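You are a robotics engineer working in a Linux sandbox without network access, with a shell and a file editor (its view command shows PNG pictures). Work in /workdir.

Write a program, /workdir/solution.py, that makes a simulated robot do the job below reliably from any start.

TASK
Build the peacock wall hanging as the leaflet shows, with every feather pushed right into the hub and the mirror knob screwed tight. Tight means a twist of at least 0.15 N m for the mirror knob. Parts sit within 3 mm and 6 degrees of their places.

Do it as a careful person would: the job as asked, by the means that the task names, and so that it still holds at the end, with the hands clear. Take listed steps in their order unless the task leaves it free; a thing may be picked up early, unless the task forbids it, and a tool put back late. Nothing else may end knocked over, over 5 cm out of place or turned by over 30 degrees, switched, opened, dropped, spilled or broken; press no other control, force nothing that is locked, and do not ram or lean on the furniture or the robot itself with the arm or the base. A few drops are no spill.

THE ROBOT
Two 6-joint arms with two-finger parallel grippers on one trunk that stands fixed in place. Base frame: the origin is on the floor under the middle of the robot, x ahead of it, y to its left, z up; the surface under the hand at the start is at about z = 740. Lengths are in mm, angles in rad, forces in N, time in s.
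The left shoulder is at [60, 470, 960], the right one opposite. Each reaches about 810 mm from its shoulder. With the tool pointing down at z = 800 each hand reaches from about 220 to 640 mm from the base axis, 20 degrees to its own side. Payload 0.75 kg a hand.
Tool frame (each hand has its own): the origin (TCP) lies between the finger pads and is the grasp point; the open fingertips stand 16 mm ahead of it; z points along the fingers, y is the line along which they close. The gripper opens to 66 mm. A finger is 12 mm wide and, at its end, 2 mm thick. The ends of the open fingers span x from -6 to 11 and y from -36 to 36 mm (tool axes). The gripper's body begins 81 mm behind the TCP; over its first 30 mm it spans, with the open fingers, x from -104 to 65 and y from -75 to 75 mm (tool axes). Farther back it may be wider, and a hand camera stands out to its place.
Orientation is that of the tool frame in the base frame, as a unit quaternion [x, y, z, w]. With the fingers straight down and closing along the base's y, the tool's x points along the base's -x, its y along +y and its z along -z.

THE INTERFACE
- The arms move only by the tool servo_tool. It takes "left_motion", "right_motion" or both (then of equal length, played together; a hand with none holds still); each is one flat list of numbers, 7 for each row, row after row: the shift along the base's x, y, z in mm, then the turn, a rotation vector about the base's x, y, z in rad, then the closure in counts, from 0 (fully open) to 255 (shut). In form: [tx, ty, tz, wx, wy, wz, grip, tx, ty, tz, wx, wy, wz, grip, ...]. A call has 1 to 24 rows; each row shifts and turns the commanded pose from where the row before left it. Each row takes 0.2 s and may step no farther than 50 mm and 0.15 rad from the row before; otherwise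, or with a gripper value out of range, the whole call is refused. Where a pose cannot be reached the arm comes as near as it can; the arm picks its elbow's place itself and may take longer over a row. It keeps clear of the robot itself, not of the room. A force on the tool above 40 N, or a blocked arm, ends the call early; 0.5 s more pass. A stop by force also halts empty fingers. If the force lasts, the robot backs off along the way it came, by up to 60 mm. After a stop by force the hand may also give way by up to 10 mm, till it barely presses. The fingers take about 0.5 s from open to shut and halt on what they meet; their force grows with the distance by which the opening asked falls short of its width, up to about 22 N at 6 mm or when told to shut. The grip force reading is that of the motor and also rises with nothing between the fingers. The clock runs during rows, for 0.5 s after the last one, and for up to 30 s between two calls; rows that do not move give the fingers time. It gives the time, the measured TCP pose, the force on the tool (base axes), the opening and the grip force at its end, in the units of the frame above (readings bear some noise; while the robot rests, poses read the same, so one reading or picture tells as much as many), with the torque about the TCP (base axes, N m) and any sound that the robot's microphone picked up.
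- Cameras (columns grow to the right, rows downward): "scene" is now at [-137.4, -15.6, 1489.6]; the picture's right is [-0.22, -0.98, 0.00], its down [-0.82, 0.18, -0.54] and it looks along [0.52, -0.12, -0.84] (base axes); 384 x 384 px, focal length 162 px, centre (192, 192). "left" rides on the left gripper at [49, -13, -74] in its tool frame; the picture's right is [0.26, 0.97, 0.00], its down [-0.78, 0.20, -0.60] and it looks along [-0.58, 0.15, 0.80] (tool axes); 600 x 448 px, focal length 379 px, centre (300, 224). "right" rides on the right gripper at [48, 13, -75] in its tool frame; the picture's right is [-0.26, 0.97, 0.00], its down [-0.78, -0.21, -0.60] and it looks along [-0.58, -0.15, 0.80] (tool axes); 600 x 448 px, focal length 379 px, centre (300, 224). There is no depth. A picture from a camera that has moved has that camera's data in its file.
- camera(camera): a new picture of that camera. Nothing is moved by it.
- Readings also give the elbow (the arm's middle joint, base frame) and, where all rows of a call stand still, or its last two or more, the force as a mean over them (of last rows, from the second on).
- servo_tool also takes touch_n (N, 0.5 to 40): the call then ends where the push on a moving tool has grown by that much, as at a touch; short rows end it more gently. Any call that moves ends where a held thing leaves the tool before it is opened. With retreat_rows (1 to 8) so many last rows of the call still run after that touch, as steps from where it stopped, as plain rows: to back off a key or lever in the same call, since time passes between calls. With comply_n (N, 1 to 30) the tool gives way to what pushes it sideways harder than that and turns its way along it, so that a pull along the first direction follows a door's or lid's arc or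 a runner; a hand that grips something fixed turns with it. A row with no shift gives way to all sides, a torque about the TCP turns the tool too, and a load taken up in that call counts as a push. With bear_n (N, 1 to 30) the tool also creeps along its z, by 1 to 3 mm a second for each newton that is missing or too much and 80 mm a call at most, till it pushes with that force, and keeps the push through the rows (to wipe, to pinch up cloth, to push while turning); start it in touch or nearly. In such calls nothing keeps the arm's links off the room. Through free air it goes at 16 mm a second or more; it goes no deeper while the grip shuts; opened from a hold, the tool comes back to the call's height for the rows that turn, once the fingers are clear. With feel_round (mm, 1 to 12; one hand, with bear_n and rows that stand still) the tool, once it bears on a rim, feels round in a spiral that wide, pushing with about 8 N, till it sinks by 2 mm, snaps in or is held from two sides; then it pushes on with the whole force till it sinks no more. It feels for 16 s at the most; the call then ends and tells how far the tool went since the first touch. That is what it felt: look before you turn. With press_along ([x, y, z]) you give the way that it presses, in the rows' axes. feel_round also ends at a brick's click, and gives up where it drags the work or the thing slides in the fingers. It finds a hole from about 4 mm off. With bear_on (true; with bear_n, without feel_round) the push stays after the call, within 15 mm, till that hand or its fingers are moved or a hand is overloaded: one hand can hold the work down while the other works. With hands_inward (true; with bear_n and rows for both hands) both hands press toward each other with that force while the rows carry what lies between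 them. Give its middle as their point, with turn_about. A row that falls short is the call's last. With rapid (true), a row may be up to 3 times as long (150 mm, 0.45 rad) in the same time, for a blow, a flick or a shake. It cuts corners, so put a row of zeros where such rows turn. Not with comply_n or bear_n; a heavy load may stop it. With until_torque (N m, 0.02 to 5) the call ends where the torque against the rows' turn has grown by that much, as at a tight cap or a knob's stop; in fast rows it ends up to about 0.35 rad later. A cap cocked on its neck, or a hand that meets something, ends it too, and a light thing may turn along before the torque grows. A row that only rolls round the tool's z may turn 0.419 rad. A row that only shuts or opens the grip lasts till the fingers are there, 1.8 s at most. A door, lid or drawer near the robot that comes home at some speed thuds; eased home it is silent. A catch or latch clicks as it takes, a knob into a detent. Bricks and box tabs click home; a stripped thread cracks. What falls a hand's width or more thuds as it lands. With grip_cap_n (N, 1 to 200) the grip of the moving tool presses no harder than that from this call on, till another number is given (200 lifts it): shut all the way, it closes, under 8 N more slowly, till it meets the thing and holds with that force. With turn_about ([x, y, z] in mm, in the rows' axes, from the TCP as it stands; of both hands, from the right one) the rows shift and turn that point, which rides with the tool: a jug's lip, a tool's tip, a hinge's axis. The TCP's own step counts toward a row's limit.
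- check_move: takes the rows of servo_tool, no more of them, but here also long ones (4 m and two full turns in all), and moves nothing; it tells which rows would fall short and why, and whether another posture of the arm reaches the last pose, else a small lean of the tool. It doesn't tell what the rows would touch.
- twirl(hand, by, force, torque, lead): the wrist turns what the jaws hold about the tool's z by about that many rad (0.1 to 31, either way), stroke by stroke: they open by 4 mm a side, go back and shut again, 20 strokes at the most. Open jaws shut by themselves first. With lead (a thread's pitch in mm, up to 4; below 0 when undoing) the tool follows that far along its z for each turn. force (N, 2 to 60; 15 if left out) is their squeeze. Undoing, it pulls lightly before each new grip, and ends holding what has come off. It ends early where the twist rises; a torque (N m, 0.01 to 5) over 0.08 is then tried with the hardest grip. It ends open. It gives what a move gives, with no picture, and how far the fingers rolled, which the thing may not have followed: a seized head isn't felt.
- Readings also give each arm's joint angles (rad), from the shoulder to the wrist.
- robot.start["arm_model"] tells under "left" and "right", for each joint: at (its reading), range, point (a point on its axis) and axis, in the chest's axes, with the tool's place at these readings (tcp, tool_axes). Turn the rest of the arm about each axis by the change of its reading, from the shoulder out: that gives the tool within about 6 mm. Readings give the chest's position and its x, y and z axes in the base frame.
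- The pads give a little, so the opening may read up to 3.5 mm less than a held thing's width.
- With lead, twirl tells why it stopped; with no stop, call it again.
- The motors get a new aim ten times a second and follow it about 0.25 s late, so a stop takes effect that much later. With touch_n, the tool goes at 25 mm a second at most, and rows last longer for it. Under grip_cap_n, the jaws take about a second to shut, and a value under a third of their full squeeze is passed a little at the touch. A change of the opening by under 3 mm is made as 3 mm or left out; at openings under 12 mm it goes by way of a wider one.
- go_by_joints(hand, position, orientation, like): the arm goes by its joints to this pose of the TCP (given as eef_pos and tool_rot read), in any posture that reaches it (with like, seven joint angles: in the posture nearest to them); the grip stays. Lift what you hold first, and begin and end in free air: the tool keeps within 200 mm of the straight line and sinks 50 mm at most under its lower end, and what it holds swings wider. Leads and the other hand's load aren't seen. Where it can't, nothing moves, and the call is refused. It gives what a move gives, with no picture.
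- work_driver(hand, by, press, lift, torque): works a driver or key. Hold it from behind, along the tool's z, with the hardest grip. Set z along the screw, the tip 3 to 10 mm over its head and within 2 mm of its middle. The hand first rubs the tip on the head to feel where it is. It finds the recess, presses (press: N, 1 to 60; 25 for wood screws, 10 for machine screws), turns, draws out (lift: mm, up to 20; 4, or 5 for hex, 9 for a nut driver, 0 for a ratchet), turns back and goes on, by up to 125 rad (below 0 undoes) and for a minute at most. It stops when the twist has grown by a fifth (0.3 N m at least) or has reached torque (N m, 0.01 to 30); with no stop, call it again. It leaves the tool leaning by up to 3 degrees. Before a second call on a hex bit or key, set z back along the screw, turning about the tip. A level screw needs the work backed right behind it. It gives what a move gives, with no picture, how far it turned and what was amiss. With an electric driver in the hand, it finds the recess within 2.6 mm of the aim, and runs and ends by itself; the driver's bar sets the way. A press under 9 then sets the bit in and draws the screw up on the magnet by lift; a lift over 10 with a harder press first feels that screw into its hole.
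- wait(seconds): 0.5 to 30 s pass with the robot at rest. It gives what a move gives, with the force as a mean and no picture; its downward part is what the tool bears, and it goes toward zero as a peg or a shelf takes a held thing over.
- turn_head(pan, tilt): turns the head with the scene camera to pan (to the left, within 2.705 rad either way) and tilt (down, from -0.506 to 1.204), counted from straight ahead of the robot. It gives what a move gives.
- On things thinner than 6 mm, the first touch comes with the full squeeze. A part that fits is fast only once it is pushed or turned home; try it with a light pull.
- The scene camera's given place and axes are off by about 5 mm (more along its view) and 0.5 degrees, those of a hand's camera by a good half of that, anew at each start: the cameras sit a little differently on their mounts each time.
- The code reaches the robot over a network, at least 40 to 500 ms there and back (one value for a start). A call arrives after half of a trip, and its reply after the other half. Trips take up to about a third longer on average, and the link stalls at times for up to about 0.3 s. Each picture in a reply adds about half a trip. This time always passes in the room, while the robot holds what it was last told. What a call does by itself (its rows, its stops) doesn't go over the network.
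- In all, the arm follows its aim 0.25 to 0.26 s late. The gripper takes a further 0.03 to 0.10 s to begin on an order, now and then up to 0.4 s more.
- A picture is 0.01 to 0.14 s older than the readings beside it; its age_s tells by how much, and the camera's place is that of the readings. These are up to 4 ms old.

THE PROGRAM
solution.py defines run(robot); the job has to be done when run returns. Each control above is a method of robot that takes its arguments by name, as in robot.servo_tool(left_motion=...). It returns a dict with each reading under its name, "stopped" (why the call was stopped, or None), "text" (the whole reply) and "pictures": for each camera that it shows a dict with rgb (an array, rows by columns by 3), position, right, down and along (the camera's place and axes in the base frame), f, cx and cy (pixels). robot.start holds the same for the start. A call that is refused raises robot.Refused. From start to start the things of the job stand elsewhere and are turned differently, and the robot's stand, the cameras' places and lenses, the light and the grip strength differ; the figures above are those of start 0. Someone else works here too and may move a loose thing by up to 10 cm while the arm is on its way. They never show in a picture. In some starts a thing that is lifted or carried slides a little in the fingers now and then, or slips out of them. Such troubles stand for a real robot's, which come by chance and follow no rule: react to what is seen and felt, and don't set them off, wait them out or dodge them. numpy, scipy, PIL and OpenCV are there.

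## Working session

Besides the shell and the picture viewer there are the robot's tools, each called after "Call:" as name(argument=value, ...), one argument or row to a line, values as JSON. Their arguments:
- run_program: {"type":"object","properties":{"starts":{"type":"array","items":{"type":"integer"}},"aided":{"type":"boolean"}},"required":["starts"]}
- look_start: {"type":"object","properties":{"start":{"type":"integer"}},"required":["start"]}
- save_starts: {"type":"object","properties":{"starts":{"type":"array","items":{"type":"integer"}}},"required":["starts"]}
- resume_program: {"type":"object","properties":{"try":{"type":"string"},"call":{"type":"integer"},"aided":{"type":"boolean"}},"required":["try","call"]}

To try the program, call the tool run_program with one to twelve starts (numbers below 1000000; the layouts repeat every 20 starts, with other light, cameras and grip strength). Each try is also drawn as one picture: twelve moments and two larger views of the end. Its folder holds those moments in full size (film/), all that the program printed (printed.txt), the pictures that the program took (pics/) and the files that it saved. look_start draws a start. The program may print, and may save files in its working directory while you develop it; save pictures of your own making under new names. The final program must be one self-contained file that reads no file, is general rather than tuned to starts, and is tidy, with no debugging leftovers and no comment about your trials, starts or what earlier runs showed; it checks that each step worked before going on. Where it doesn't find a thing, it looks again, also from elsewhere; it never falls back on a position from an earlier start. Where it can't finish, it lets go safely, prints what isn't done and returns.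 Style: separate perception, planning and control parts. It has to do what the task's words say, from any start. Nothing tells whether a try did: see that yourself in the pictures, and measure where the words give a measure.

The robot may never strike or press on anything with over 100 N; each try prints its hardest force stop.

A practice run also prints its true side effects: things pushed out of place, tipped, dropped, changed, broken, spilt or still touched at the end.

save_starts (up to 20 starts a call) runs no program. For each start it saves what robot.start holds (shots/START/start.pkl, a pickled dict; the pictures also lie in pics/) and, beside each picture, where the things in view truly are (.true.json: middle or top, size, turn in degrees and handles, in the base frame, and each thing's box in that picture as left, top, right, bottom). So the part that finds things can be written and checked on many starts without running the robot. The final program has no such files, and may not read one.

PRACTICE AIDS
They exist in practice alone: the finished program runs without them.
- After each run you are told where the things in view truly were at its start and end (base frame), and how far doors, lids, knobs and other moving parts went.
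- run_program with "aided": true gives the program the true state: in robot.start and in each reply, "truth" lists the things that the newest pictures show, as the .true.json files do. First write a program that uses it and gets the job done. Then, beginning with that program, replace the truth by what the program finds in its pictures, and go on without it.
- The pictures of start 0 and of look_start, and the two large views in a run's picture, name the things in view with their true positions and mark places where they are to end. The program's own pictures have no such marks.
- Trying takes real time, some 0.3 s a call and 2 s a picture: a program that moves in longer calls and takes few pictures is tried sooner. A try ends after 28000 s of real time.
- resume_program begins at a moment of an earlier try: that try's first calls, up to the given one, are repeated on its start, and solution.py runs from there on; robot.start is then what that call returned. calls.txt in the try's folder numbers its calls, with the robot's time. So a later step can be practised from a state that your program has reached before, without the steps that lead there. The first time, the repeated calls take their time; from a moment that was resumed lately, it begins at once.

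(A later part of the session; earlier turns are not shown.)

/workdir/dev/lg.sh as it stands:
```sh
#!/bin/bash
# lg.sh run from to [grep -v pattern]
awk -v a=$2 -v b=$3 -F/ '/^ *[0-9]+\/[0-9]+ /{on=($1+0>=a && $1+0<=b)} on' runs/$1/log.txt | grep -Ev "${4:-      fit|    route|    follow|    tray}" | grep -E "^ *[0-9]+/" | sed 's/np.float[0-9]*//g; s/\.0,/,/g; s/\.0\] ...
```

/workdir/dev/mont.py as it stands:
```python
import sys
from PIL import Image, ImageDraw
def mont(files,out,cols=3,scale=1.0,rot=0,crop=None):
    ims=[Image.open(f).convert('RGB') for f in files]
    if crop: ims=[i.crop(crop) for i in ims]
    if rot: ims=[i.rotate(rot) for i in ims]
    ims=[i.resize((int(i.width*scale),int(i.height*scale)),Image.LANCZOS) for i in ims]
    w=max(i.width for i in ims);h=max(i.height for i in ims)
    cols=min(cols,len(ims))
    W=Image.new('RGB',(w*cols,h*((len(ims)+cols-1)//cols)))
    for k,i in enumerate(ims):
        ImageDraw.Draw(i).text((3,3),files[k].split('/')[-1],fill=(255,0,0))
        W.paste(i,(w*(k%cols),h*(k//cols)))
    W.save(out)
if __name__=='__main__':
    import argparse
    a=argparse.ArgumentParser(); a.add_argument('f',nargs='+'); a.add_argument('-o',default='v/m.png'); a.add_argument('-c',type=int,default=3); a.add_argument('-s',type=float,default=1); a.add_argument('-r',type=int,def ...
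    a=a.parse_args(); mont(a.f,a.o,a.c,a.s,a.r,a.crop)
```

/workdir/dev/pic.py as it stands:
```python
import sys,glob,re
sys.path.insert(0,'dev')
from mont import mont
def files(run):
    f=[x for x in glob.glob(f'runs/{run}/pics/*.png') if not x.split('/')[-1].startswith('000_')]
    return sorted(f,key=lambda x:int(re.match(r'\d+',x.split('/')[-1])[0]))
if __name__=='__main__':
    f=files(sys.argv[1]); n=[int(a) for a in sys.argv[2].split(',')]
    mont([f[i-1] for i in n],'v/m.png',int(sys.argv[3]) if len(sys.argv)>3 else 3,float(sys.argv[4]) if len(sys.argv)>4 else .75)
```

Call:
run_program(
  starts=[13007,13056,12010],
  aided=true,
)

```text
start 13007: the program ran to its end; ended at 2372 s after 1188 calls; force stops 0; side effects: none; picture: runs/077_start13007/film.png
truly, at the start (base frame, mm): peacock board middle [492.0, -14.0, 766.0], turned 173.0 degrees; long feather middle [370.0, 341.0, 750.0], turned -96.0 degrees; short feather middle [411.0, -282.0, 750.0], turned -3.0 degrees; long feather middle [428.0, 336.0, 750.0], turned -96.0 degrees; short feather middle [408.0, -338.0, 750.0], turned -3.0 degrees; long feather middle [486.0, 330.0, 750.0], turned -96.0 degrees; short feather middle [405.0, -394.0, 750.0], turned -3.0 degrees; long feather middle [543.0, 324.0, 750.0], turned -96.0 degrees; short feather middle [402.0, -450.0, 750.0], turned -3.0 degrees; long feather middle [719.0, 305.0, 745.0], turned -126.0 degrees; peacock wing middle [494.0, -283.0, 750.0], turned 159.0 degrees; peacock wing middle [588.0, -279.0, 750.0], turned -116.0 degrees; peacock body middle [579.0, -443.0, 750.0], turned -93.0 degrees; mirror knob middle [477.0, -436.0, 752.0], turned -93.0 degrees; peacock piece tray middle [507.0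, -371.0, 746.0], turned -93.0 degrees
truly, at the end (base frame, mm): peacock board middle [406.0, 11.0, 766.0], turned -180.0 degrees; long feather middle [489.0, 42.0, 755.0], turned -10.0 degrees; short feather middle [349.0, 23.0, 755.0], turned -149.0 degrees; long feather middle [407.0, -29.0, 755.0], turned -89.0 degrees; short feather middle [462.0, 25.0, 755.0], turned -29.0 degrees; long feather middle [322.0, 42.0, 755.0], turned -171.0 degrees; short feather middle [384.0, -5.0, 755.0], turned -109.0 degrees; long feather middle [352.0, -11.0, 755.0], turned -128.0 degrees; short feather middle [429.0, -5.0, 755.0], turned -69.0 degrees; long feather middle [460.0, -9.0, 755.0], turned -50.0 degrees; peacock wing middle [437.0, 74.0, 770.0], turned -179.0 degrees; peacock wing middle [374.0, 73.0, 770.0], turned -179.0 degrees; peacock body middle [404.0, 42.0, 780.0], turned -180.0 degrees; mirror knob middle [406.0, 68.0, 792.0], turned -107.0 degrees; peacock piece tray middle [507.0, -370.0, 746.0], turned -93.0 degrees; long feather tray middle [486.0, 330.0, 746.0], turned -96.0 degrees
 106/046 the fingers missed the long feather
 135/055 the fingers missed the long feather
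 165/065 the fingers missed the long feather
 239/098 the fingers missed the long feather
 266/108 the fingers missed the long feather
 293/118 the fingers missed the long feather
 322/128 the fingers missed the long feather
 351/138 a pose is out of reach
 484/179 stopped in row 4 (left hand): the held thing left the tool; the co
 774/263 stopped in row 4 (right hand): the held thing left the tool; the c
1188/343 The peacock is built, and its knob is tight.
{'ghost short feather': 1, 'boardmoved': 3, 'ghost long feather': 3, 'approach': 3, 'alias 0 3': 2, 'alias 0 1': 1, 'alias 0 4': 1, 'press left wing': 1, 'refit long feather': 3} moves 40 [1188, 343] real 2902 cpu 294

start 13056: the program ran to its end; ended at 1589 s after 880 calls; force stops 0; side effects: none; picture: runs/077_start13056/film.png
truly, at the start (base frame, mm): peacock board middle [504.0, 96.0, 766.0], turned 170.0 degrees; long feather middle [379.0, 388.0, 750.0], turned -90.0 degrees; short feather middle [395.0, -176.0, 750.0], turned 3.0 degrees; long feather middle [437.0, 388.0, 750.0], turned -90.0 degrees; short feather middle [398.0, -231.0, 750.0], turned 3.0 degrees; long feather middle [495.0, 387.0, 750.0], turned -90.0 degrees; short feather middle [401.0, -287.0, 750.0], turned 3.0 degrees; long feather middle [553.0, 387.0, 750.0], turned -90.0 degrees; short feather middle [405.0, -343.0, 750.0], turned 3.0 degrees; long feather middle [704.0, 461.0, 745.0], turned -130.0 degrees; peacock wing middle [513.0, -243.0, 750.0], turned 122.0 degrees; peacock wing middle [596.0, -201.0, 750.0], turned -87.0 degrees; peacock body middle [580.0, -316.0, 750.0], turned -87.0 degrees; long feather tray middle [495.0, 387.0, 746.0], turned -90.0 degrees; peacock piece tray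 middle [500.0, -254.0, 746.0], turned -87.0 degrees
truly, at the end (base frame, mm): peacock board middle [390.0, 45.0, 766.0], turned 164.0 degrees; long feather middle [437.0, 10.0, 755.0], turned -66.0 degrees; short feather middle [448.0, 40.0, 755.0], turned -47.0 degrees; long feather middle [379.0, 6.0, 755.0], turned -106.0 degrees; short feather middle [408.0, 23.0, 755.0], turned -85.0 degrees; long feather middle [333.0, 39.0, 755.0], turned -144.0 degrees; short feather middle [365.0, 35.0, 755.0], turned -123.0 degrees; long feather middle [479.0, 51.0, 755.0], turned -26.0 degrees; short feather middle [341.0, 72.0, 755.0], turned -164.0 degrees; long feather middle [317.0, 97.0, 755.0], turned 175.0 degrees; peacock wing middle [437.0, 95.0, 770.0], turned 163.0 degrees; peacock wing middle [378.0, 113.0, 770.0], turned 164.0 degrees; peacock body middle [397.0, 74.0, 780.0], turned 164.0 degrees; mirror knob middle [406.0, 99.0, 792.0], turned -103.0 degrees; long feather tray middle [495.0, 387.0, 746.0], turned -90.0 degrees; peacock piece tray middle [500.0, -254.0, 746.0], turned -87.0 degrees
 880/216 The peacock is built, and its knob is tight.
{'ghost short feather': 1, 'approach': 1, 'enter short feather': 1, 'alias 0 1': 1, 'refit short feather': 1, 'refit long feather': 3} moves 31 [880, 216] real 2335 cpu 134

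start 12010: the program ran to its end; ended at 1635 s after 804 calls; force stops 0; side effects: none; picture: runs/077_start12010/film.png
truly, at the start (base frame, mm): peacock board middle [421.0, -4.0, 766.0], turned 162.0 degrees; long feather middle [299.0, 315.0, 750.0], turned -87.0 degrees; short feather middle [329.0, -242.0, 750.0], turned 167.0 degrees; long feather middle [357.0, 318.0, 750.0], turned -87.0 degrees; short feather middle [341.0, -320.0, 750.0], turned -3.0 degrees; long feather middle [415.0, 321.0, 750.0], turned -87.0 degrees; short feather middle [338.0, -375.0, 750.0], turned -3.0 degrees; long feather middle [472.0, 324.0, 750.0], turned -87.0 degrees; short feather middle [336.0, -431.0, 750.0], turned -3.0 degrees; long feather middle [671.0, 310.0, 745.0], turned -130.0 degrees; peacock wing middle [434.0, -290.0, 750.0], turned -73.0 degrees; peacock wing middle [527.0, -267.0, 750.0], turned 23.0 degrees; peacock body middle [513.0, -422.0, 750.0], turned -93.0 degrees; mirror knob middle [411.0, -417.0, 752.0], turned -93.0 degrees; peacock piece tray middle [439.0, -352.0, 746.0], turned -93.0 degrees; long feather tray middle [415.0, 321.0, 746.0], turned -87.0 degrees
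truly, at the end (base frame, mm): peacock board middle [355.0, -41.0, 766.0], turned 164.0 degrees; long feather middle [283.0, 11.0, 755.0], turned 174.0 degrees; long feather middle [444.0, -36.0, 755.0], turned -26.0 degrees; long feather middle [345.0, -80.0, 755.0], turned -106.0 degrees; short feather middle [331.0, -50.0, 755.0], turned -125.0 degrees; long feather middle [297.0, -45.0, 755.0], turned -146.0 degrees; short feather middle [306.0, -14.0, 755.0], turned -164.0 degrees; long feather middle [402.0, -76.0, 755.0], turned -66.0 degrees; peacock wing middle [403.0, 9.0, 770.0], turned 164.0 degrees; peacock wing middle [343.0, 27.0, 770.0], turned 163.0 degrees; peacock body middle [363.0, -12.0, 780.0], turned 164.0 degrees; mirror knob middle [371.0, 13.0, 792.0], turned -113.0 degrees; peacock piece tray middle [440.0, -352.0, 746.0], turned -93.0 degrees; long feather tray middle [415.0, 321.0, 746.0], turned -87.0 degrees
 445/142 the fingers did not get round the right wing
 804/202 The peacock is built, and its knob is tight.
{'approach': 2, 'press short feather': 1, 'enter long feather': 1, 'press long feather': 1, 'refit body': 1} moves 25 [804, 202] real 2445 cpu 176
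```

```bash
cd /workdir && cp /tmp/final_075.py solution.py && dev/lg.sh 077_start13007 40 400 "route|check|review|follow|carry|fit |tray|in hand|sight" 190 | head -90
```

```text
 40/018 observe []
 42/019 observe [('longF', [546, 319, 755], -96)]
 44/020 observe []
 46/021 observe []
 48/022 observe []
 50/023 observe []
 52/024 observe []
 54/025 observe []
 57/026 observe [('left wing', [494, -288, 755], 159), ('right wing', [589, -284, 755], -116), ('shortF', [411, -286, 755], -3), ('shortF', [407, -343, 755], -2)]
 59/027 RETRY boardmoved
 59/027 board moved [-10.4 -12.0 3.0 | 0.0 0.0 1]
 59/027 observe [('shortF', [407, -345, 755], -4)]
 61/028 observe [('right wing', [583, -287, 754], -116)]
 63/029 observe [('right wing', [587, -286, 754], -117), ('knob', [474, -443, 758], 174), ('shortF', [398, -456, 755], -3), ('shortF', [409, -287, 755], -4), ('shortF', [402, -400, 755], -4)
 65/030 observe [('shortF', [398, -456, 755], -4), ('shortF', [401, -400, 755], -4), ('knob', [473, -443, 758], 175), ('shortF', [408, -288, 755], -4), ('shortF', [405, -344, 755], -4)]
 67/031 observe [('right wing', [583, -288, 755], -117), ('body', [573, -452, 755], -93)]
 69/032 observe [('knob', [473, -443, 758], 175)]
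 71/033 observe []
 73/034 observe []
 76/035 observe [('longF', [490, 323, 755], -96), ('longF', [548, 317, 755], -96), ('longF', [432, 330, 755], -96)]
 76/035 traces longF 81 [[573. 414. 750.]]
 78/036 RETRY boardmoved
 78/036 board moved [8.7 14.0 -1.4 | 0.0 0.0 -3.1]
 78/036 observe [('longF', [546, 315, 756], -97)]
 78/036 traces longF 83 [[360. 283. 750.]]
 80/037 RETRY ghost longF RETRY 122 165 0.71 [442.5 378.9 745.4 | -0.0 -0.0 -96.3] [13. 0.]
 80/037 observe [('longF', [378, 333, 756], -96), ('longF', [437, 326, 755], -96)]
 80/037 traces longF 94 [[248. 354. 750.]]
 87/040 EXAMINED longF area 459 tilt 163 [386.9 274.1 763.3 | -155.8 52.7 -11.5] 9.0 753.0
 94/043 EXAMINED longF area 564 tilt 159 [461.7 281.5 767.3 | -121.3 -103.5 6.4] 21.0 757.0
 101/046 EXAMINED longF area 704 tilt 142 [429.1 264.1 764.7 | 2.6 -156.4 48.4] 36.0 755.0
 101/046 righting 92 475 [(2.9), (2.9), (3.1)]
 101/046 MOVE left longF [429.1 264.1 764.7 | 2.6 -156.4 48.4] w10 lean(-25 56) cost 2.9 [361.3 123.5 740.0 | 0.0 0.0 30] TUMBLED
 105/046 down [-0.5 -0.5 -0.1 | 0.1 -0.1 0.1] 28
 106/046 grip 4.1 10.0 [-0.0 0.6 -1.2 | -0.1 -0.1 0.1]
 106/046 PRINT Setback: the fingers missed the longF
 115/049 EXAMINED longF area 474 tilt 126 [380.8 420.2 756.9 | -124.0 29.1 -19.1] 24.0 744.0
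 122/052 EXAMINED longF area 286 tilt 136 [510.4 324.5 799.3 | 94.4 99.9 16] 43.0 751.0
 129/055 EXAMINED longF area 1010 tilt 145 [400.6 324.3 765.8 | -93.1 -126.5 -43.8] 57.0 757.0
 129/055 righting 177 475 [(3.3), (3.3), (3.4)]
 129/055 MOVE left longF [400.6 324.3 765.8 | -93.1 -126.5 -43.8] w30 lean(-63 0) cost 3.3 [361.3 483.5 740.0 | 0.0 0.0 30] TUMBLED
 134/055 down [2.2 1.7 0.9 | 0.2 -0.2 0.3] 48
 135/055 grip 24.0 30.4 [3.0 1.5 0.9 | 0.1 -0.4 0.4]
 135/055 PRINT Setback: the fingers missed the longF
 138/056 resurvey 0.94 [480.2 324.6 740.0 | 0.0 0.0 -6] [497.0 321.1 743.4 | 0.0 0.0 -6.7]
 138/056 resurvey 0.92 [495.2 -375.4 740.0 | 0.0 0.0 -4] [500.0 -380.5 738.1 | 0.0 0.0 -3.4]
 145/059 EXAMINED longF area 489 tilt 142 [453.5 388.4 765.9 | 143.1 33.7 32.4] 35.0 756.0
 152/062 EXAMINED longF area 543 tilt 136 [460.7 331.0 761.0 | 106.6 -85.6 -14.7] 37.0 752.0
 159/065 EXAMINED longF area 893 tilt 134 [585.6 373.3 764.3 | -36.9 -128.6 -6.1] 76.0 757.0
 159/065 righting 145 475 [(2.8), (2.8), (2.9)]
 159/065 MOVE left longF [585.6 373.3 764.3 | -36.9 -128.6 -6.1] w10 lean(-79 -5) cost 2.8 [474.2 480.0 740.0 | 0.0 0.0 0] TUMBLED
 164/065 down [0.4 0.3 0.3 | -0.1 0.2 0.2] 28
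 165/065 grip 3.1 10.0 [1.3 -0.1 0.6 | -0.1 -0.1 -0.1]
 165/065 PRINT Setback: the fingers missed the longF
 167/066 resurvey 0.94 [480.2 324.6 740.0 | 0.0 0.0 -6] [497.0 321.1 743.4 | 0.0 0.0 -6.7]
 167/066 resurvey 0.92 [495.2 -375.4 740.0 | 0.0 0.0 -4] [500.0 -380.5 738.1 | 0.0 0.0 -3.4]
 169/067 observe [('longF', [431, 329, 755], -96)]
 171/068 observe []
 173/069 observe [('longF', [487, 322, 755], -96), ('longF', [429, 329, 755], -96), ('longF', [545, 316, 755], -97)]
 175/070 observe []
 177/071 observe [('longF', [543, 316, 755], -96)]
 179/072 observe []
 181/073 observe [('longF', [372, 335, 755], -96), ('longF', [430, 329, 755], -96)]
 183/074 observe [('longF', [374, 337, 755], -96)]
 185/075 observe []
 187/076 observe []
 189/077 observe []
 191/078 observe []
 194/079 observe [('left wing', [492, -291, 755], 159), ('shortF', [408, -290, 755], -3), ('right wing', [587, -288, 755], -116), ('shortF', [405, -347, 755], 0)]
 196/080 observe [('right wing', [585, -288, 755], -116)]
 198/081 RETRY boardmoved
 198/081 board moved [-8.4 -11.8 0.4 | 0.0 0.0 1.6]
 198/081 observe [('shortF', [406, -347, 755], -3)]
 200/082 observe [('right wing', [583, -288, 754], -117), ('knob', [472, -444, 758], 174), ('shortF', [407, -289, 755], -4), ('shortF', [396, -458, 755], -3), ('shortF', [403, -345, 755], -4
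 202/083 observe [('right wing', [581, -287, 755], -117), ('body', [571, -451, 755], -93)]
 204/084 observe [('shortF', [395, -457, 755], -4), ('shortF', [398, -401, 755], -4), ('knob', [471, -443, 757], 172), ('shortF', [405, -289, 755], -4), ('shortF', [402, -345, 755], -4)]
 206/085 observe [('knob', [469, -443, 758], 172)]
 208/086 observe []
 210/087 observe []
 213/088 observe [('longF', [487, 321, 755], -97), ('longF', [370, 335, 755], -97), ('longF', [545, 313, 755], -97), ('longF', [429, 328, 755], -97)]
 213/088 traces longF 89 [[402. 321. 750.]]
 215/089 observe []
 215/089 traces longF 345 [[709. 270. 750.]]
 221/092 EXAMINED longF area 1290 tilt 144 [574.9 288.2 765.5 | -124.4 -98.7 -47.6] 61.0 757.0
 228/095 EXAMINED longF area 361 tilt 16 [726.0 349.1 759.1 | 1.7 18.3 -107.6] 21.0 739.0
 234/098 EXAMINED longF area 824 tilt 161 [568.8 288.7 766.7 | -137.4 -106.0 -28] 32.0 757.0
 234/098 righting 215 483 [(3.9), (3.9), (3.9)]
 234/098 MOVE left longF [568.8 288.7 766.7 | -137.4 -106.0 -28] w30 lean(-57 0) cost 3.9 [587.2 277.0 745.0 | 0.0 0.0 90] TUMBLED
 238/098 down [0.7 -0.2 0.0 | 0.1 -0.3 -0] 48
 239/098 grip 23.6 30.4 [1.4 -0.2 -0.1 | 0.2 -0.5 0.1]
```

```bash
cd /workdir && dev/lg.sh 077_start13007 14 56 "route" 170 | grep -v "fit short\|fit .* wing" | head -70; python3 dev/pic.py 077_start13007 18,19,20,21,22,89 3 0.8
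```

```text
 14/006 follow board 259 318
 14/006 cal left [ 0.4 0.5 0.9 -9. -21.8 -35.1] [501.8 30.7 750.3 | 0.0 0.0 172.5]
 17/007 follow board 319 358
 17/007 cal right [ 24.4 4. 0.7 -92.5 14.6 4.7] [495.4 23.9 750.2 | 0.0 0.0 171.7]
 19/008 follow board 309 341
 19/008 cal right [ 23.3 6.3 -2.6 -94.6 16.9 -4.6] [495.9 24.1 750.1 | 0.0 0.0 172.2]
 21/009 follow board 319 378
 21/009 cal right [ 22.3 7.7 -3.4 -94.1 15.7 -9.3] [496.2 24.2 750.0 | 0.0 0.0 172.4]
 23/010 follow board 0 0
 23/010 tray 147 180 [507.1 -377.8 737.3 | 0.0 0.0 -3.6]
 23/010 fit knob 0.66 83 83 [478.9 -443.5 737.1 | 0.0 0.1 0]
 23/010 fit body 0.78 104 191 [562.9 -448.1 742.9 | -0.1 0.1 -93.6]
 23/010 fit body 0.47 103 190 [566.1 -448.7 739.9 | 0.1 -0.1 -93.5]
 23/010 fit body 0.54 43 199 [540.7 -448.3 743.1 | 0.0 0.0 93.8]
 23/010 fit knob 0.36 17 47 [428.7 -284.5 740.6 | 0.0 0.0 -0]
 23/010 fit body 0.47 26 199 [534.4 -438.6 743.5 | 0.0 -0.0 57.1]
 23/010 fit longF 0.38 27 138 [368.5 -352.1 744.3 | 0.0 0.0 47.8]
 23/010 fit knob 0.26 24 82 [421.1 -396.5 740.1 | -0.0 0.0 0]
 23/010 fit body 0.46 14 187 [558.2 -445.0 744.2 | 0.0 0.0 80.8]
 23/010 fit body 0.46 15 198 [549.0 -450.9 744.6 | 0.0 0.0 -135.4]
 23/010 fit knob 0.27 19 83 [424.7 -340.5 740.7 | 0.0 0.0 -0]
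 23/010 fit longF 0.38 13 179 [386.0 -455.6 744.8 | 0.0 0.0 10.9]
 23/010 fit longF 0.43 2 176 [553.1 -485.3 744.9 | -0.0 -0.0 153]
 23/010 fit longF 0.42 2 176 [558.2 -412.2 745.2 | -0.0 -0.0 -159.5]
 23/010 fit longF 0.4 2 180 [529.3 -372.0 744.8 | 0.0 0.0 -128.4]
 23/010 fit longF 0.38 2 179 [470.4 -352.5 744.4 | 0.0 0.0 -88.6]
 23/010 fit knob 0.26 6 84 [584.6 -476.4 744.3 | -0.0 -0.0 -0]
 23/010 fit knob 0.27 5 84 [586.4 -423.2 742.7 | 0.0 -0.0 0]
 23/010 RETRY ghost shortF RETRY 49 82 0.62 [382.0 -297.8 745.1 | 0.0 0.0 12.2] [ 9. 15.]
 23/010 observe [('left wing', [496, -288, 755], 159), ('right wing', [592, -285, 755], -117), ('shortF', [402, -455, 755], -4), ('shortF', [409, -342, 755], -4), ('short
 25/011 follow board 0 0
 25/011 tray 85 88 [506.8 -377.5 738.2 | 0.0 0.0 -3.8]
 25/011 fit knob 0.79 69 69 [475.6 -442.6 742.9 | -0.0 -0.0 -0]
 25/011 fit body 0.85 105 192 [563.7 -447.8 744.5 | 0.0 -0.0 -93.5]
 25/011 fit body 0.54 29 192 [540.6 -447.9 745.3 | -0.0 -0.0 95.6]
 25/011 fit body 0.48 28 180 [539.1 -441.7 745.1 | 0.0 0.0 68.4]
 25/011 fit body 0.49 18 197 [577.1 -449.4 742.3 | -0.0 0.0 -88.6]
 25/011 fit body 0.44 20 189 [550.9 -445.1 747.2 | 0.0 -0.0 -98.6]
 25/011 fit knob 0.3 7 30 [602.7 -286.2 741.8 | 0.0 -0.0 0]
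 25/011 fit body 0.45 4 162 [556.1 -460.3 746.0 | 0.0 0.0 -152.2]
 25/011 fit knob 0.3 14 83 [609.4 -469.4 740.1 | 0.0 0.0 0]
 25/011 fit knob 0.32 11 83 [629.8 -472.5 741.7 | -0.0 0.0 0]
 25/011 fit longF 0.38 4 71 [515.4 -313.2 745.2 | 0.0 -0.0 15.5]
 25/011 fit longF 0.39 6 167 [486.1 -353.4 745.3 | -0.0 -0.0 -95.7]
 25/011 fit longF 0.36 4 66 [516.9 -262.0 745.0 | 0.0 -0.0 -15.9]
 25/011 fit longF 0.37 6 113 [545.5 -352.8 746.2 | 0.0 -0.0 47.7]
 25/011 fit longF 0.37 7 168 [532.9 -372.9 745.0 | 0.0 0.0 -127.9]
 25/011 fit longF 0.36 6 164 [560.9 -412.3 745.3 | -0.0 -0.0 -159]
 25/011 fit knob 0.28 7 83 [590.2 -427.6 742.4 | 0.0 -0.0 -0]
 25/011 fit knob 0.26 6 83 [587.6 -474.2 743.3 | 0.0 -0.0 -0]
 25/011 observe [('knob', [475, -442, 759], 172), ('left wing', [494, -289, 755], 159), ('body', [578, -450, 755], -94)]
 28/012 follow board 0 1
 28/012 tray 151 186 [491.1 325.5 739.5 | 0.0 0.0 -6.2]
 28/012 fit longF 0.82 155 177 [379.0 390.8 745.8 | 0.0 -0.1 -96.1]
 28/012 fit longF 0.81 152 179 [437.3 384.5 745.2 | 0.0 -0.0 -96.1]
 28/012 fit longF 0.78 142 179 [495.5 378.3 744.9 | 0.0 -0.0 -96.2]
 28/012 fit longF 0.74 139 180 [553.3 372.1 744.8 | 0.0 -0.0 -95.9]
 28/012 fit longF 0.71 66 180 [448.7 370.7 745.1 | 0.0 0.0 -65.5]
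 28/012 fit longF 0.71 66 179 [391.4 377.0 744.7 | 0.0 0.1 -65.9]
 28/012 fit knob 0.55 26 84 [543.8 281.0 741.1 | 0.0 0.0 -0]
 28/012 fit knob 0.55 25 84 [485.6 287.3 740.8 | 0.0 0.0 -0]
 28/012 fit knob 0.55 21 83 [426.8 293.4 740.6 | 0.0 0.0 -0]
 28/012 fit knob 0.55 19 82 [367.8 300.1 739.9 | 0.0 -0.0 0]
 28/012 observe [('longF', [373, 338, 755], -96), ('longF', [431, 332, 755], -96), ('longF', [490, 326, 755], -96), ('longF', [547, 320, 755], -96)]
 30/013 follow board 0 0
 30/013 tray 94 96 [489.4 324.5 739.7 | 0.0 0.0 -6.1]
 30/013 fit longF 0.81 155 178 [552.6 370.9 745.2 | 0.0 -0.1 -96.2]
 30/013 fit longF 0.79 156 178 [494.4 377.2 745.8 | 0.0 -0.1 -96.1]
 30/013 fit longF 0.69 59 179 [508.1 364.0 744.4 | 0.0 0.0 -66.9]
 30/013 fit longF 0.67 61 180 [594.5 355.2 743.6 | -0.0 -0.0 -124.6]
```

View /workdir/v/m.png

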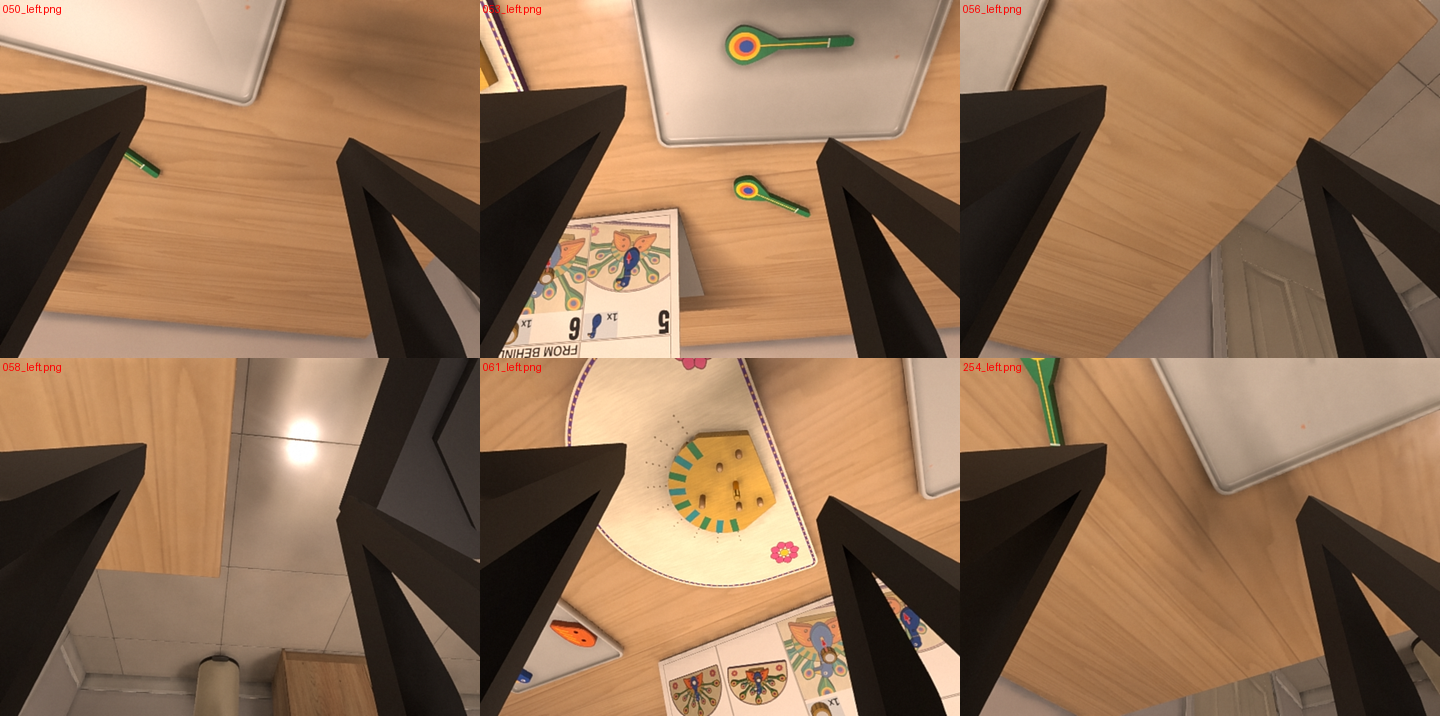

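```bash
cd /workdir && grep -a "^  42/019\|^  40/018" runs/077_start13007/log.txt | cut -c1-150; grep -n "class Bench" src/30_perception.py; awk '/def find\(/,/def in_hand/' src/30_perception.py | head -70; awk '/def observe\(/,/def check\(/' src/30_perception.py
```

```text
  40/018     follow board 0 0
  40/018     tray 55 59 [487.7 324.6 739.9 | 0.0 0.0 -6.1]
  40/018       fit short feather 0.33 23 36 [748.0 342.6 745.6 | -0.0 -0.0 -125.8]
  40/018       fit right wing 0.25 12 73 [671.7 204.4 747.5 | 0.0 -0.0 150.7]
  40/018       fit left wing 0.26 9 72 [654.3 199.6 748.1 | -0.0 -0.0 -118.0]
  40/018       fit short feather 0.27 8 124 [722.2 316.2 746.5 | 0.0 -0.0 45.1]
  40/018     observe []
  40/018     route 0 inf 24
  42/019     follow board 10 14
  42/019     tray 87 94 [487.7 324.9 739.7 | 0.0 0.0 -6.1]
  42/019       fit long feather 0.84 153 175 [551.4 371.5 745.2 | 0.1 -0.0 -96.1]
  42/019       fit right wing 0.38 12 18 [553.3 27.5 748.9 | -0.0 0.0 -173.5]
  42/019       fit long feather 0.68 51 166 [592.9 356.2 744.6 | -0.0 -0.0 -124.6]
  42/019       fit long feather 0.65 50 153 [507.0 365.0 744.6 | 0.0 0.0 -67.0]
  42/019       fit long feather 0.65 55 175 [550.2 192.6 744.2 | 0.0 -0.0 95.2]
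  42/019       fit long feather 0.65 53 177 [503.1 201.4 744.8 | -0.0 0.0 64.4]
  42/019       fit left wing 0.37 8 15 [546.6 27.8 749.7 | 0.0 -0.0 -56.7]
  42/019       fit long feather 0.63 39 172 [594.7 210.8 744.5 | 0.0 0.0 126.2]
  42/019       fit knob 0.51 21 75 [539.6 281.6 739.3 | 0.0 -0.0 0.0]
  42/019       fit short feather 0.46 34 125 [719.7 313.9 745.3 | 0.0 0.0 -119.4]
  42/019       fit knob 0.42 20 84 [694.1 271.2 739.4 | -0.0 -0.0 0.0]
  42/019       fit short feather 0.47 22 125 [546.7 333.2 746.2 | 0.0 -0.0 -93.1]
  42/019       fit left wing 0.34 18 65 [765.6 -17.3 746.0 | 0.0 -0.0 -111.6]
  42/019       fit right wing 0.33 16 61 [780.2 -11.4 745.9 | 0.0 -0.0 154.9]
  42/019       fit short feather 0.4 17 98 [492.2 282.7 745.6 | 0.0 -0.0 -0.3]
  42/019       fit right wing 0.38 22 120 [741.5 142.9 746.0 | -0.0 0.0 -29.3]
  42/019       fit left wing 0.37 23 120 [763.9 147.5 747.6 | -0.0 0.0 50.7]
  42/019       fit short feather 0.4 18 112 [591.4 286.3 745.0 | -0.0 0.0 -175.1]
  42/019       fit short feather 0.39 16 125 [548.3 233.1 745.9 | -0.0 -0.0 95.5]
  42/019       fit short feather 0.37 14 122 [812.6 93.5 745.9 | 0.0 0.0 142.9]
  42/019       fit left wing 0.3 14 117 [726.6 93.5 746.3 | -0.0 0.0 142.0]
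  42/019       fit right wing 0.31 13 119 [723.2 134.1 744.5 | 0.0 -0.0 22.9]
  42/019       fit knob 0.31 3 35 [528.4 49.5 743.2 | -0.0 -0.0 -0.0]
  42/019       fit right wing 0.31 9 115 [870.7 105.3 743.7 | -0.0 0.0 -145.6]
  42/019       fit knob 0.26 10 84 [821.8 66.4 747.2 | -0.0 -0.0 0.0]
  42/019       fit body 0.29 15 189 [805.5 92.2 744.3 | -0.0 0.0 -122.3]
  42/019       fit left wing 0.36 0 30 [554.2 17.9 745.0 | 0.0 0.0 -80.0]
  42/019       fit body 0.28 14 193 [815.1 88.4 745.1 | -0.0 -0.0 65.1]
  42/019       fit left wing 0.3 6 120 [866.5 90.2 745.4 | -0.0 -0.0 -54.9]
  42/019       fit right wing 0.35 0 26 [572.6 27.2 745.0 | 0.0 -0.0 -176.0]
  42/019     observe [('long feather', [546.0, 319.0, 755.0], -96)]
  42/019     route 0 inf 24
552:class Bench:
    def find(self, picture, shapes, centre, half_size):
        """Fits of shapes in a square round a point at the height of their tops."""
        camera, large = self.camera(picture), shapes[0].name == "board"
        view = TopView(picture, camera, np.add(centre, UP * 10 * large), half_size, 3.0 if large else 2.0)
        fits = []
        for shape in shapes:
            for score, x, y, yaw in view.search(shape, 3 if large else 6, (5 if large else 8) * DEG):
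                if score > 0.25:
                    place = flat(x, y, centre[2], yaw) @ pose(-shape.middle)
                    fits.append(self.fit_lying(picture, shape, place, 9 if large else 5))
                    fits[-1].score = score
        return fits

    def learn(self, picture, thing, fit, calibrate=True):
        """Takes in where a thing was seen; if that is far from where it lay, it has been moved."""
        def predict(values):
            return inverse(self.camera(picture, values[4:] if calibrate else None)) @ flat(*values[:4])

        keys = (thing, picture.arm, "jitter") if calibrate else (thing,)
        if not self.belief.update(keys, predict, fit, gate=22):
            seen = self.camera(picture) @ fit.frame
            thing.put(flat(*seen[:2, 3], thing.place[2, 3], yaw_of(seen)), (30, 30, 1, 0.3))
            self.belief.update(keys, predict, fit)
        for arm in self.arms:
            arm.offsets = self.belief[arm]

    def follow(self, picture, thing, roam=0):
        """Finds a thing where it is believed to be, or else up to roam from there; it seldom turns on the spot."""
        def merit(fit):
            step = step_between(thing.place, self.camera(picture) @ fit.frame)
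            return fit.share * fit.matched / (1 + abs(step[5]) * (1.5 if norm(step[:2]) < 15 else 0.4))

        fit = self.fit_lying(picture, thing.shape, thing.place, 4)
        if not fit.convinces(0.7):
            fit = max(fit, self.fit_lying(picture, thing.shape, thing.place, 10), key=merit)
        if roam and not fit.convinces(0.6):
            fit = max([fit, *self.find(picture, [thing.shape], thing.middle, roam + 60)], key=merit)
        place = self.camera(picture) @ fit.frame
        others = [self.fit_lying(picture, thing.shape, place @ turn, 4) for turn in thing.shape.look_alikes]
        if max([fit, *others], key=merit) is not fit: log("RETRY alias", fit.matched, max(o.matched for o in others))  # DBG
        fit = max([fit, *others], key=merit)
        log("    follow", thing.shape.name, fit.matched, fit.expected)  # DBG
        seen = fit.convinces(0.5 if fit.matched < 75 else 0.36)
        if seen:
            self.learn(picture, thing, fit)
        return seen

    def in_hand(self, picture, shape, held):
    def observe(self, picture, centre, half_size):
        """Brings the loose parts in a square round a point up to date, and the trays."""
        vision = self.vision
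        for tray in self.trays:
            self.refine_tray(picture, tray)
        wanted = list({seat.shape: None for seat in SEATS if seat not in self.filled})
        fits = vision.find(picture, wanted, (*centre[:2], TABLE_Z + TRAY_FLOOR + PART_THICKNESS), half_size)
        seen = [self.record(picture, fit, place) for fit, place in self.loose_among(picture, fits)]
        for part in self.loose:
            if (part not in seen and not part.tumbled and np.abs(part.middle - centre)[:2].max() < half_size
                    and self.in_view(picture, part) > 0.5 * len(part.shape.edges) and not vision.follow(picture, part)
                    and vision.fit_lying(picture, part.shape, part.place, 4).share < 0.35):
                self.forget(part)
        log("    observe", [(p.shape.name, p.middle.round().tolist(), round(yaw_of(p.place) / DEG)) for p in seen])  # DBG

    def loose_among(self, picture, fits):
        """The good fits that no seated or tumbled part and no better fit explains, each with its place."""
        camera, found = self.vision.camera(picture), []
        taken = [(seat.shape, inverse(camera) @ self.board.place @ seat.place) for seat in self.filled]
        taken += [(part.shape, inverse(camera) @ part.place) for part in self.loose if part.tumbled]
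        for fit in sorted(fits, key=lambda fit: -fit.score - fit.share):
            place = camera @ fit.frame
            log("      fit", fit.shape.name, round(fit.score, 2), fit.matched, fit.expected, desc(place))  # DBG
            if (fit.score + fit.share > 1.1 and fit.convinces()
                    and not any(fixture.covers(apply(place, fit.shape.middle)) for fixture in self.fixtures)
                    and not any(same_spot(picture, fit.shape, fit.frame, *other) for other in taken)):
                taken.append((fit.shape, fit.frame))
                found.append((fit, place))
        return found

    def forget(self, part):
        self.loose = [other for other in self.loose if other is not part]
        self.last_seen[part.shape] = part.middle

    def record(self, picture, fit, place):
        there = [part for part in self.loose if not part.tumbled and np.linalg.norm(
            (apply(part.place, part.shape.landmarks) - apply(place, fit.shape.landmarks))[:, :2], axis=1).min() < 18]
        part = next((part for part in there if part.shape is fit.shape), None) or self.thing(fit.shape.name, place)
        part.put(flat(*place[:2, 3], self.ground(apply(place, fit.shape.middle)), yaw_of(place)), (10, 10, 1.5, 0.2))
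        self.vision.learn(picture, part, fit)
        if part.shape.round:
            part.turn_to(yaw_of(self.board.place))
        self.loose = [other for other in self.loose if other not in there] + [part]
        return part

    def clues(self, picture, shape):
        """What a picture shows beyond the things that are known; seated feathers have some play."""
        grounds = [(thing.shape, thing.place) for thing in (*self.trays, self.board)]
        known = [(thing.shape, thing.place) for thing in (self.board, *self.loose)]
        known += [(seat.shape, self.board.place @ seat.place @ flat(0, 0, 0, turn * DEG))
                  for seat, turn in product(self.filled, (-4, 4)) if seat.slides]
        return Clues(picture, self.vision.camera(picture), shape, grounds, known)

    def traces(self, views, centre, half_size, heights):
        """The spots round a point where views show most of a part's colour, and the area of that in square mm."""
        ticks = np.arange(-half_size, half_size + 1, 3.0)
        grid = np.stack(np.meshgrid(ticks + centre[0], ticks + centre[1], np.add(heights, TABLE_Z)), -1).reshape(-1, 3)
        x, y, _ = apply(inverse(self.leaflet.place), grid).T
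        on_table = (grid[:, 0] > max(STAND_FRONT, self.front - 40)) & (np.abs(grid[:, 1]) < STAND_HALF_WIDTH - 60)
        grid = grid[on_table & ((x < -5) | (np.abs(y) > LEAFLET_HALF_WIDTH + x))]
        amounts = np.mean([view.trace(grid) for view in views], 0)
        best = np.argsort(-amounts)[:40 * len(heights)]
        return grid[best], 9 * amounts[best].sum() / len(heights)

    def make_out(self, views, shape, centre):
        """A part that lies near a point in any way, or None."""
        heights = (5, 11, 17, 23, 30, 41, 53)
        spots, _ = self.traces(views, centre, 105, heights if self.board.covers(centre) else heights[:5])
        if not len(spots):
            return None
        place, area = find_tumbled(views, shape, spots, TABLE_Z + (50 if any(map(self.board.covers, spots)) else 17))
        log("  EXAMINED", shape.name, "area %.0f" % area, "tilt %.0f" % (np.arccos(place[2, 2].clip(-1, 1)) / DEG), desc(place), np.ptp(apply(place, shape.rim)[:, 2]).round(), apply(place, shape.corners)[:, 2].min().round())  # DBG
        _FOUND.append((_CALLS[1], len(views), shape.name, centre, place, area))  # DBG
        return Tumbled(shape, place) if area > 100 else None

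    def settled(self, part):
        """A tumbled part as one that lies flat, if it does."""
        place, rim, level = part.place, apply(part.place, part.shape.rim), self.ground(part.middle)
        if place[2, 2] < 0.99 or np.abs(rim[:, 2] - level).max() > 4.5 or np.ptp(rim[:, 2]) > 5:
            return part
        return self.thing(part.shape.name, flat(*place[:2, 3], level, yaw_of(place)), (4, 4, 1.5, 0.1))

    def refine_tray(self, picture, tray):
        """A short piece of the rim may only confirm a tray's place, for other edges look like it."""
        count = self.in_view(picture, tray)
        if count > 25:
            guesses = [(0, 0, 5), (0, 0, 12), *product((0, -20, 20), (0, -20, 20), [20])][:11 if count > 110 else 1]
            fit = max((self.vision.fit_lying(picture, tray.shape, shifted(tray.place, (x, y, 0)), spread)
                       for x, y, spread in guesses), key=lambda fit: fit.matched)
            if fit.convinces(0.6 if count > 110 else 0.75):
                tray.stirred()
                self.vision.learn(picture, tray, fit, calibrate=False)
            log("    tray", fit.matched, fit.expected, desc(tray.place))  # DBG

    def hide_behind_board(self, picture, without=None):
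        frame = inverse(self.vision.camera(picture)) @ self.board.place
        shape = board_with(tuple(seat for seat in self.filled if seat is not without))
        picture.solids = [(prism, frame @ at) for prism, at in shape.solids]
        return frame

    def check(self, picture, seat, share=0.5):
```

```bash
cd /workdir && cat dev/rp.py; awk '/def clues\(/,/def settled\(/' src/30_perception.py
```

```text
exec(open('dev/lib.py').read())
import os, io, zlib, base64, re
sys.path.insert(0,'dev')
from pic import files
def st(v): return '[%.1f %.1f %.1f | %.1f %.1f %.1f]' % (*v[:3], *(v[3:] / DEG))
def gd(g): return 'w%.0f lean(%.0f %.0f)' % (g.width, *np.degrees(np.arcsin(g.frame[:2, 2])))
_CALLS=[0,0]
_d=open('exp/dbg.py').read(); exec(_d[_d.index('def _names'):_d.index('_SHOTS = {}')])
def states(run): return sorted(int(re.findall(r'\d+',f)[-1]) for f in glob.glob(f'runs/{run}/state_*.bin'))
def job_at(run,call): return _load(open(f'runs/{run}/state_{max(s for s in states(run) if s<=call)}.bin').read(),None)
def shot(run,n,job,opening=66):
    f=files(run)[n-1]; side='left' if 'left' in f else 'right'; arm=[a for a in job.hands if a.side==side][0]
    S=start_of(int(run.split('start')[1])%20); p=Picture(loadpic(f)); p.arm=arm
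    given=inverse(arm.linkage.forward(joints_of(S[side+'_joint angles'])))@Picture(S['pictures'][side]).read_pose
    p.joints=arm.linkage.solve(p.read_pose@inverse(given)); blockf(p,job.vision.mounts[arm],opening); return p
def recorded(run,n):
    """picture n with the recorded camera, board, load"""
    T,S=pickle.load(open(f"runs/{run}/truth.pkl","rb")); s=S[n]; p=Picture(loadpic(files(run)[n-1+int(os.environ.get("OFF",0))])); blockf(p,s['mount'],s['opening'])
    if s['load']: p.solids=[(pr,inverse(s['mount'])@s['held']@at) for pr,at in SHAPES[s['load']].solids]
    return p,s,T.get(n)
    def clues(self, picture, shape):
        """What a picture shows beyond the things that are known; seated feathers have some play."""
        grounds = [(thing.shape, thing.place) for thing in (*self.trays, self.board)]
        known = [(thing.shape, thing.place) for thing in (self.board, *self.loose)]
        known += [(seat.shape, self.board.place @ seat.place @ flat(0, 0, 0, turn * DEG))
                  for seat, turn in product(self.filled, (-4, 4)) if seat.slides]
        return Clues(picture, self.vision.camera(picture), shape, grounds, known)

    def traces(self, views, centre, half_size, heights):
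        """The spots round a point where views show most of a part's colour, and the area of that in square mm."""
        ticks = np.arange(-half_size, half_size + 1, 3.0)
        grid = np.stack(np.meshgrid(ticks + centre[0], ticks + centre[1], np.add(heights, TABLE_Z)), -1).reshape(-1, 3)
        x, y, _ = apply(inverse(self.leaflet.place), grid).T
        on_table = (grid[:, 0] > max(STAND_FRONT, self.front - 40)) & (np.abs(grid[:, 1]) < STAND_HALF_WIDTH - 60)
        grid = grid[on_table & ((x < -5) | (np.abs(y) > LEAFLET_HALF_WIDTH + x))]
        amounts = np.mean([view.trace(grid) for view in views], 0)
        best = np.argsort(-amounts)[:40 * len(heights)]
        return grid[best], 9 * amounts[best].sum() / len(heights)

    def make_out(self, views, shape, centre):
        """A part that lies near a point in any way, or None."""
        heights = (5, 11, 17, 23, 30, 41, 53)
        spots, _ = self.traces(views, centre, 105, heights if self.board.covers(centre) else heights[:5])
        if not len(spots):
            return None
        place, area = find_tumbled(views, shape, spots, TABLE_Z + (50 if any(map(self.board.covers, spots)) else 17))
        log("  EXAMINED", shape.name, "area %.0f" % area, "tilt %.0f" % (np.arccos(place[2, 2].clip(-1, 1)) / DEG), desc(place), np.ptp(apply(place, shape.rim)[:, 2]).round(), apply(place, shape.corners)[:, 2].min().round())  # DBG
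        _FOUND.append((_CALLS[1], len(views), shape.name, centre, place, area))  # DBG
        return Tumbled(shape, place) if area > 100 else None

    def settled(self, part):
```

```bash
cd /workdir && awk '/^class TopView/,/^class Clues/' src/30_perception.py | head -75; grep -n "landmarks" src/*.py; grep -n "def same_spot" -A8 src/30_perception.py; grep -n "\.search(" src/*.py
```

```text
class TopView:
    """A square piece of a picture, redrawn as if seen from above at one height."""

    def __init__(self, picture, camera, centre, half_size, cell):
        self.cell, self.corner = cell, np.array(centre[:2]) - half_size
        ticks = np.arange(int(2 * half_size / cell)) * cell
        grid = np.stack(np.meshgrid(ticks + self.corner[0], ticks + self.corner[1]), -1)
        points = apply(inverse(camera), np.c_[grid.reshape(-1, 2), np.full(len(ticks) ** 2, centre[2])])
        valid = np.float32(picture.shows(points).reshape(grid.shape[:2]))
        at = np.float32(picture.project(points) - 0.5).reshape(grid.shape)
        blur = 0.4 * cell * picture.f / abs(camera[2, 3] - centre[2])
        self.rgb = cv2.remap(cv2.GaussianBlur(picture.rgb, (0, 0), blur), at[..., 0], at[..., 1], cv2.INTER_LINEAR)
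        colours = tint(self.rgb)
        self.layers = np.array([valid, *(valid * colours), valid * (colours ** 2).sum(0)])

    def search(self, shape, count, step=8 * DEG):
        """The best places of a shape as (score, x, y, yaw) of its middle; the score is at most 1."""
        stack = template(shape, self.cell)
        size, radius = len(self.layers[0]), len(stack) // 2
        padded = (fft.next_fast_len(size + radius, True),) * 2
        seen = fft.rfft2(self.layers, padded)
        yaws = np.arange(0, step if shape.round else 2 * np.pi, step)
        scores = []
        for yaw in yaws:
            turn = cv2.getRotationMatrix2D((radius, radius), 180 - yaw / DEG, 1)
            wanted = fft.rfft2(np.moveaxis(cv2.warpAffine(stack, turn, stack.shape[:2]), -1, 0), padded)
            products = [*(seen[:3] * wanted[0]), *(seen[0] * wanted[1:3]), seen[3] * wanted[0] + seen[0] * wanted[3],
                        seen[1] * wanted[1] + seen[2] * wanted[2]]
            sums = fft.irfft2(np.array(products), padded)[:, radius:radius + size, radius:radius + size]
            area = np.maximum(sums[0], 1)
            a, b, square, cross = sums[1:3] / area, sums[3:5] / area, sums[5] / area, sums[6] / area
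            spread = square - (a * a + b * b).sum(0) + 0.3 * ((a - b) ** 2).sum(0) + 0.005
            scores.append(2 * (cross - (a * b).sum(0)) / spread * (area / stack[..., 0].sum()) ** 0.4)
        best, turn, places = np.max(scores, 0), np.argmax(scores, 0), []
        apart = int(max(18, 0.4 * np.ptp(shape.outline, axis=0).min()) / self.cell)
        for _ in range(count):
            row, column = np.unravel_index(best.argmax(), best.shape)
            x, y = self.corner + np.array([column, row]) * self.cell
            places.append((float(best[row, column]), x, y, yaws[turn[row, column]]))
            cv2.circle(best, (int(column), int(row)), apart, -1, -1)
        return places


class Clues:
src/20_models.py:168:    def landmarks(self):
src/30_perception.py:680:            (apply(part.place, part.shape.landmarks) - apply(place, fit.shape.landmarks))[:, :2], axis=1).min() < 18]
src/30_perception.py:760:    a, b = apply(frame, shape.landmarks), apply(other_frame, other_shape.landmarks)
758:def same_spot(picture, shape, frame, other_shape, other_frame):
759-    """Whether two fitted shapes explain the same spot of a picture, such as the round eye of a feather."""
760-    a, b = apply(frame, shape.landmarks), apply(other_frame, other_shape.landmarks)
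761-    return np.any(np.linalg.norm(picture.project(a) - picture.project(b), axis=1) * a[:, 2] / picture.f < (22, 12))
src/30_perception.py:501:            for score, x, y, yaw in view.search(shape, 3 if large else 6, (5 if large else 8) * DEG):
src/30_perception.py:566:        score, x, y, yaw = view.search(SHAPES["board"], 1, 5 * DEG)[0]
src/60_job.py:224:            self.search()
src/60_job.py:241:        self.search()
```

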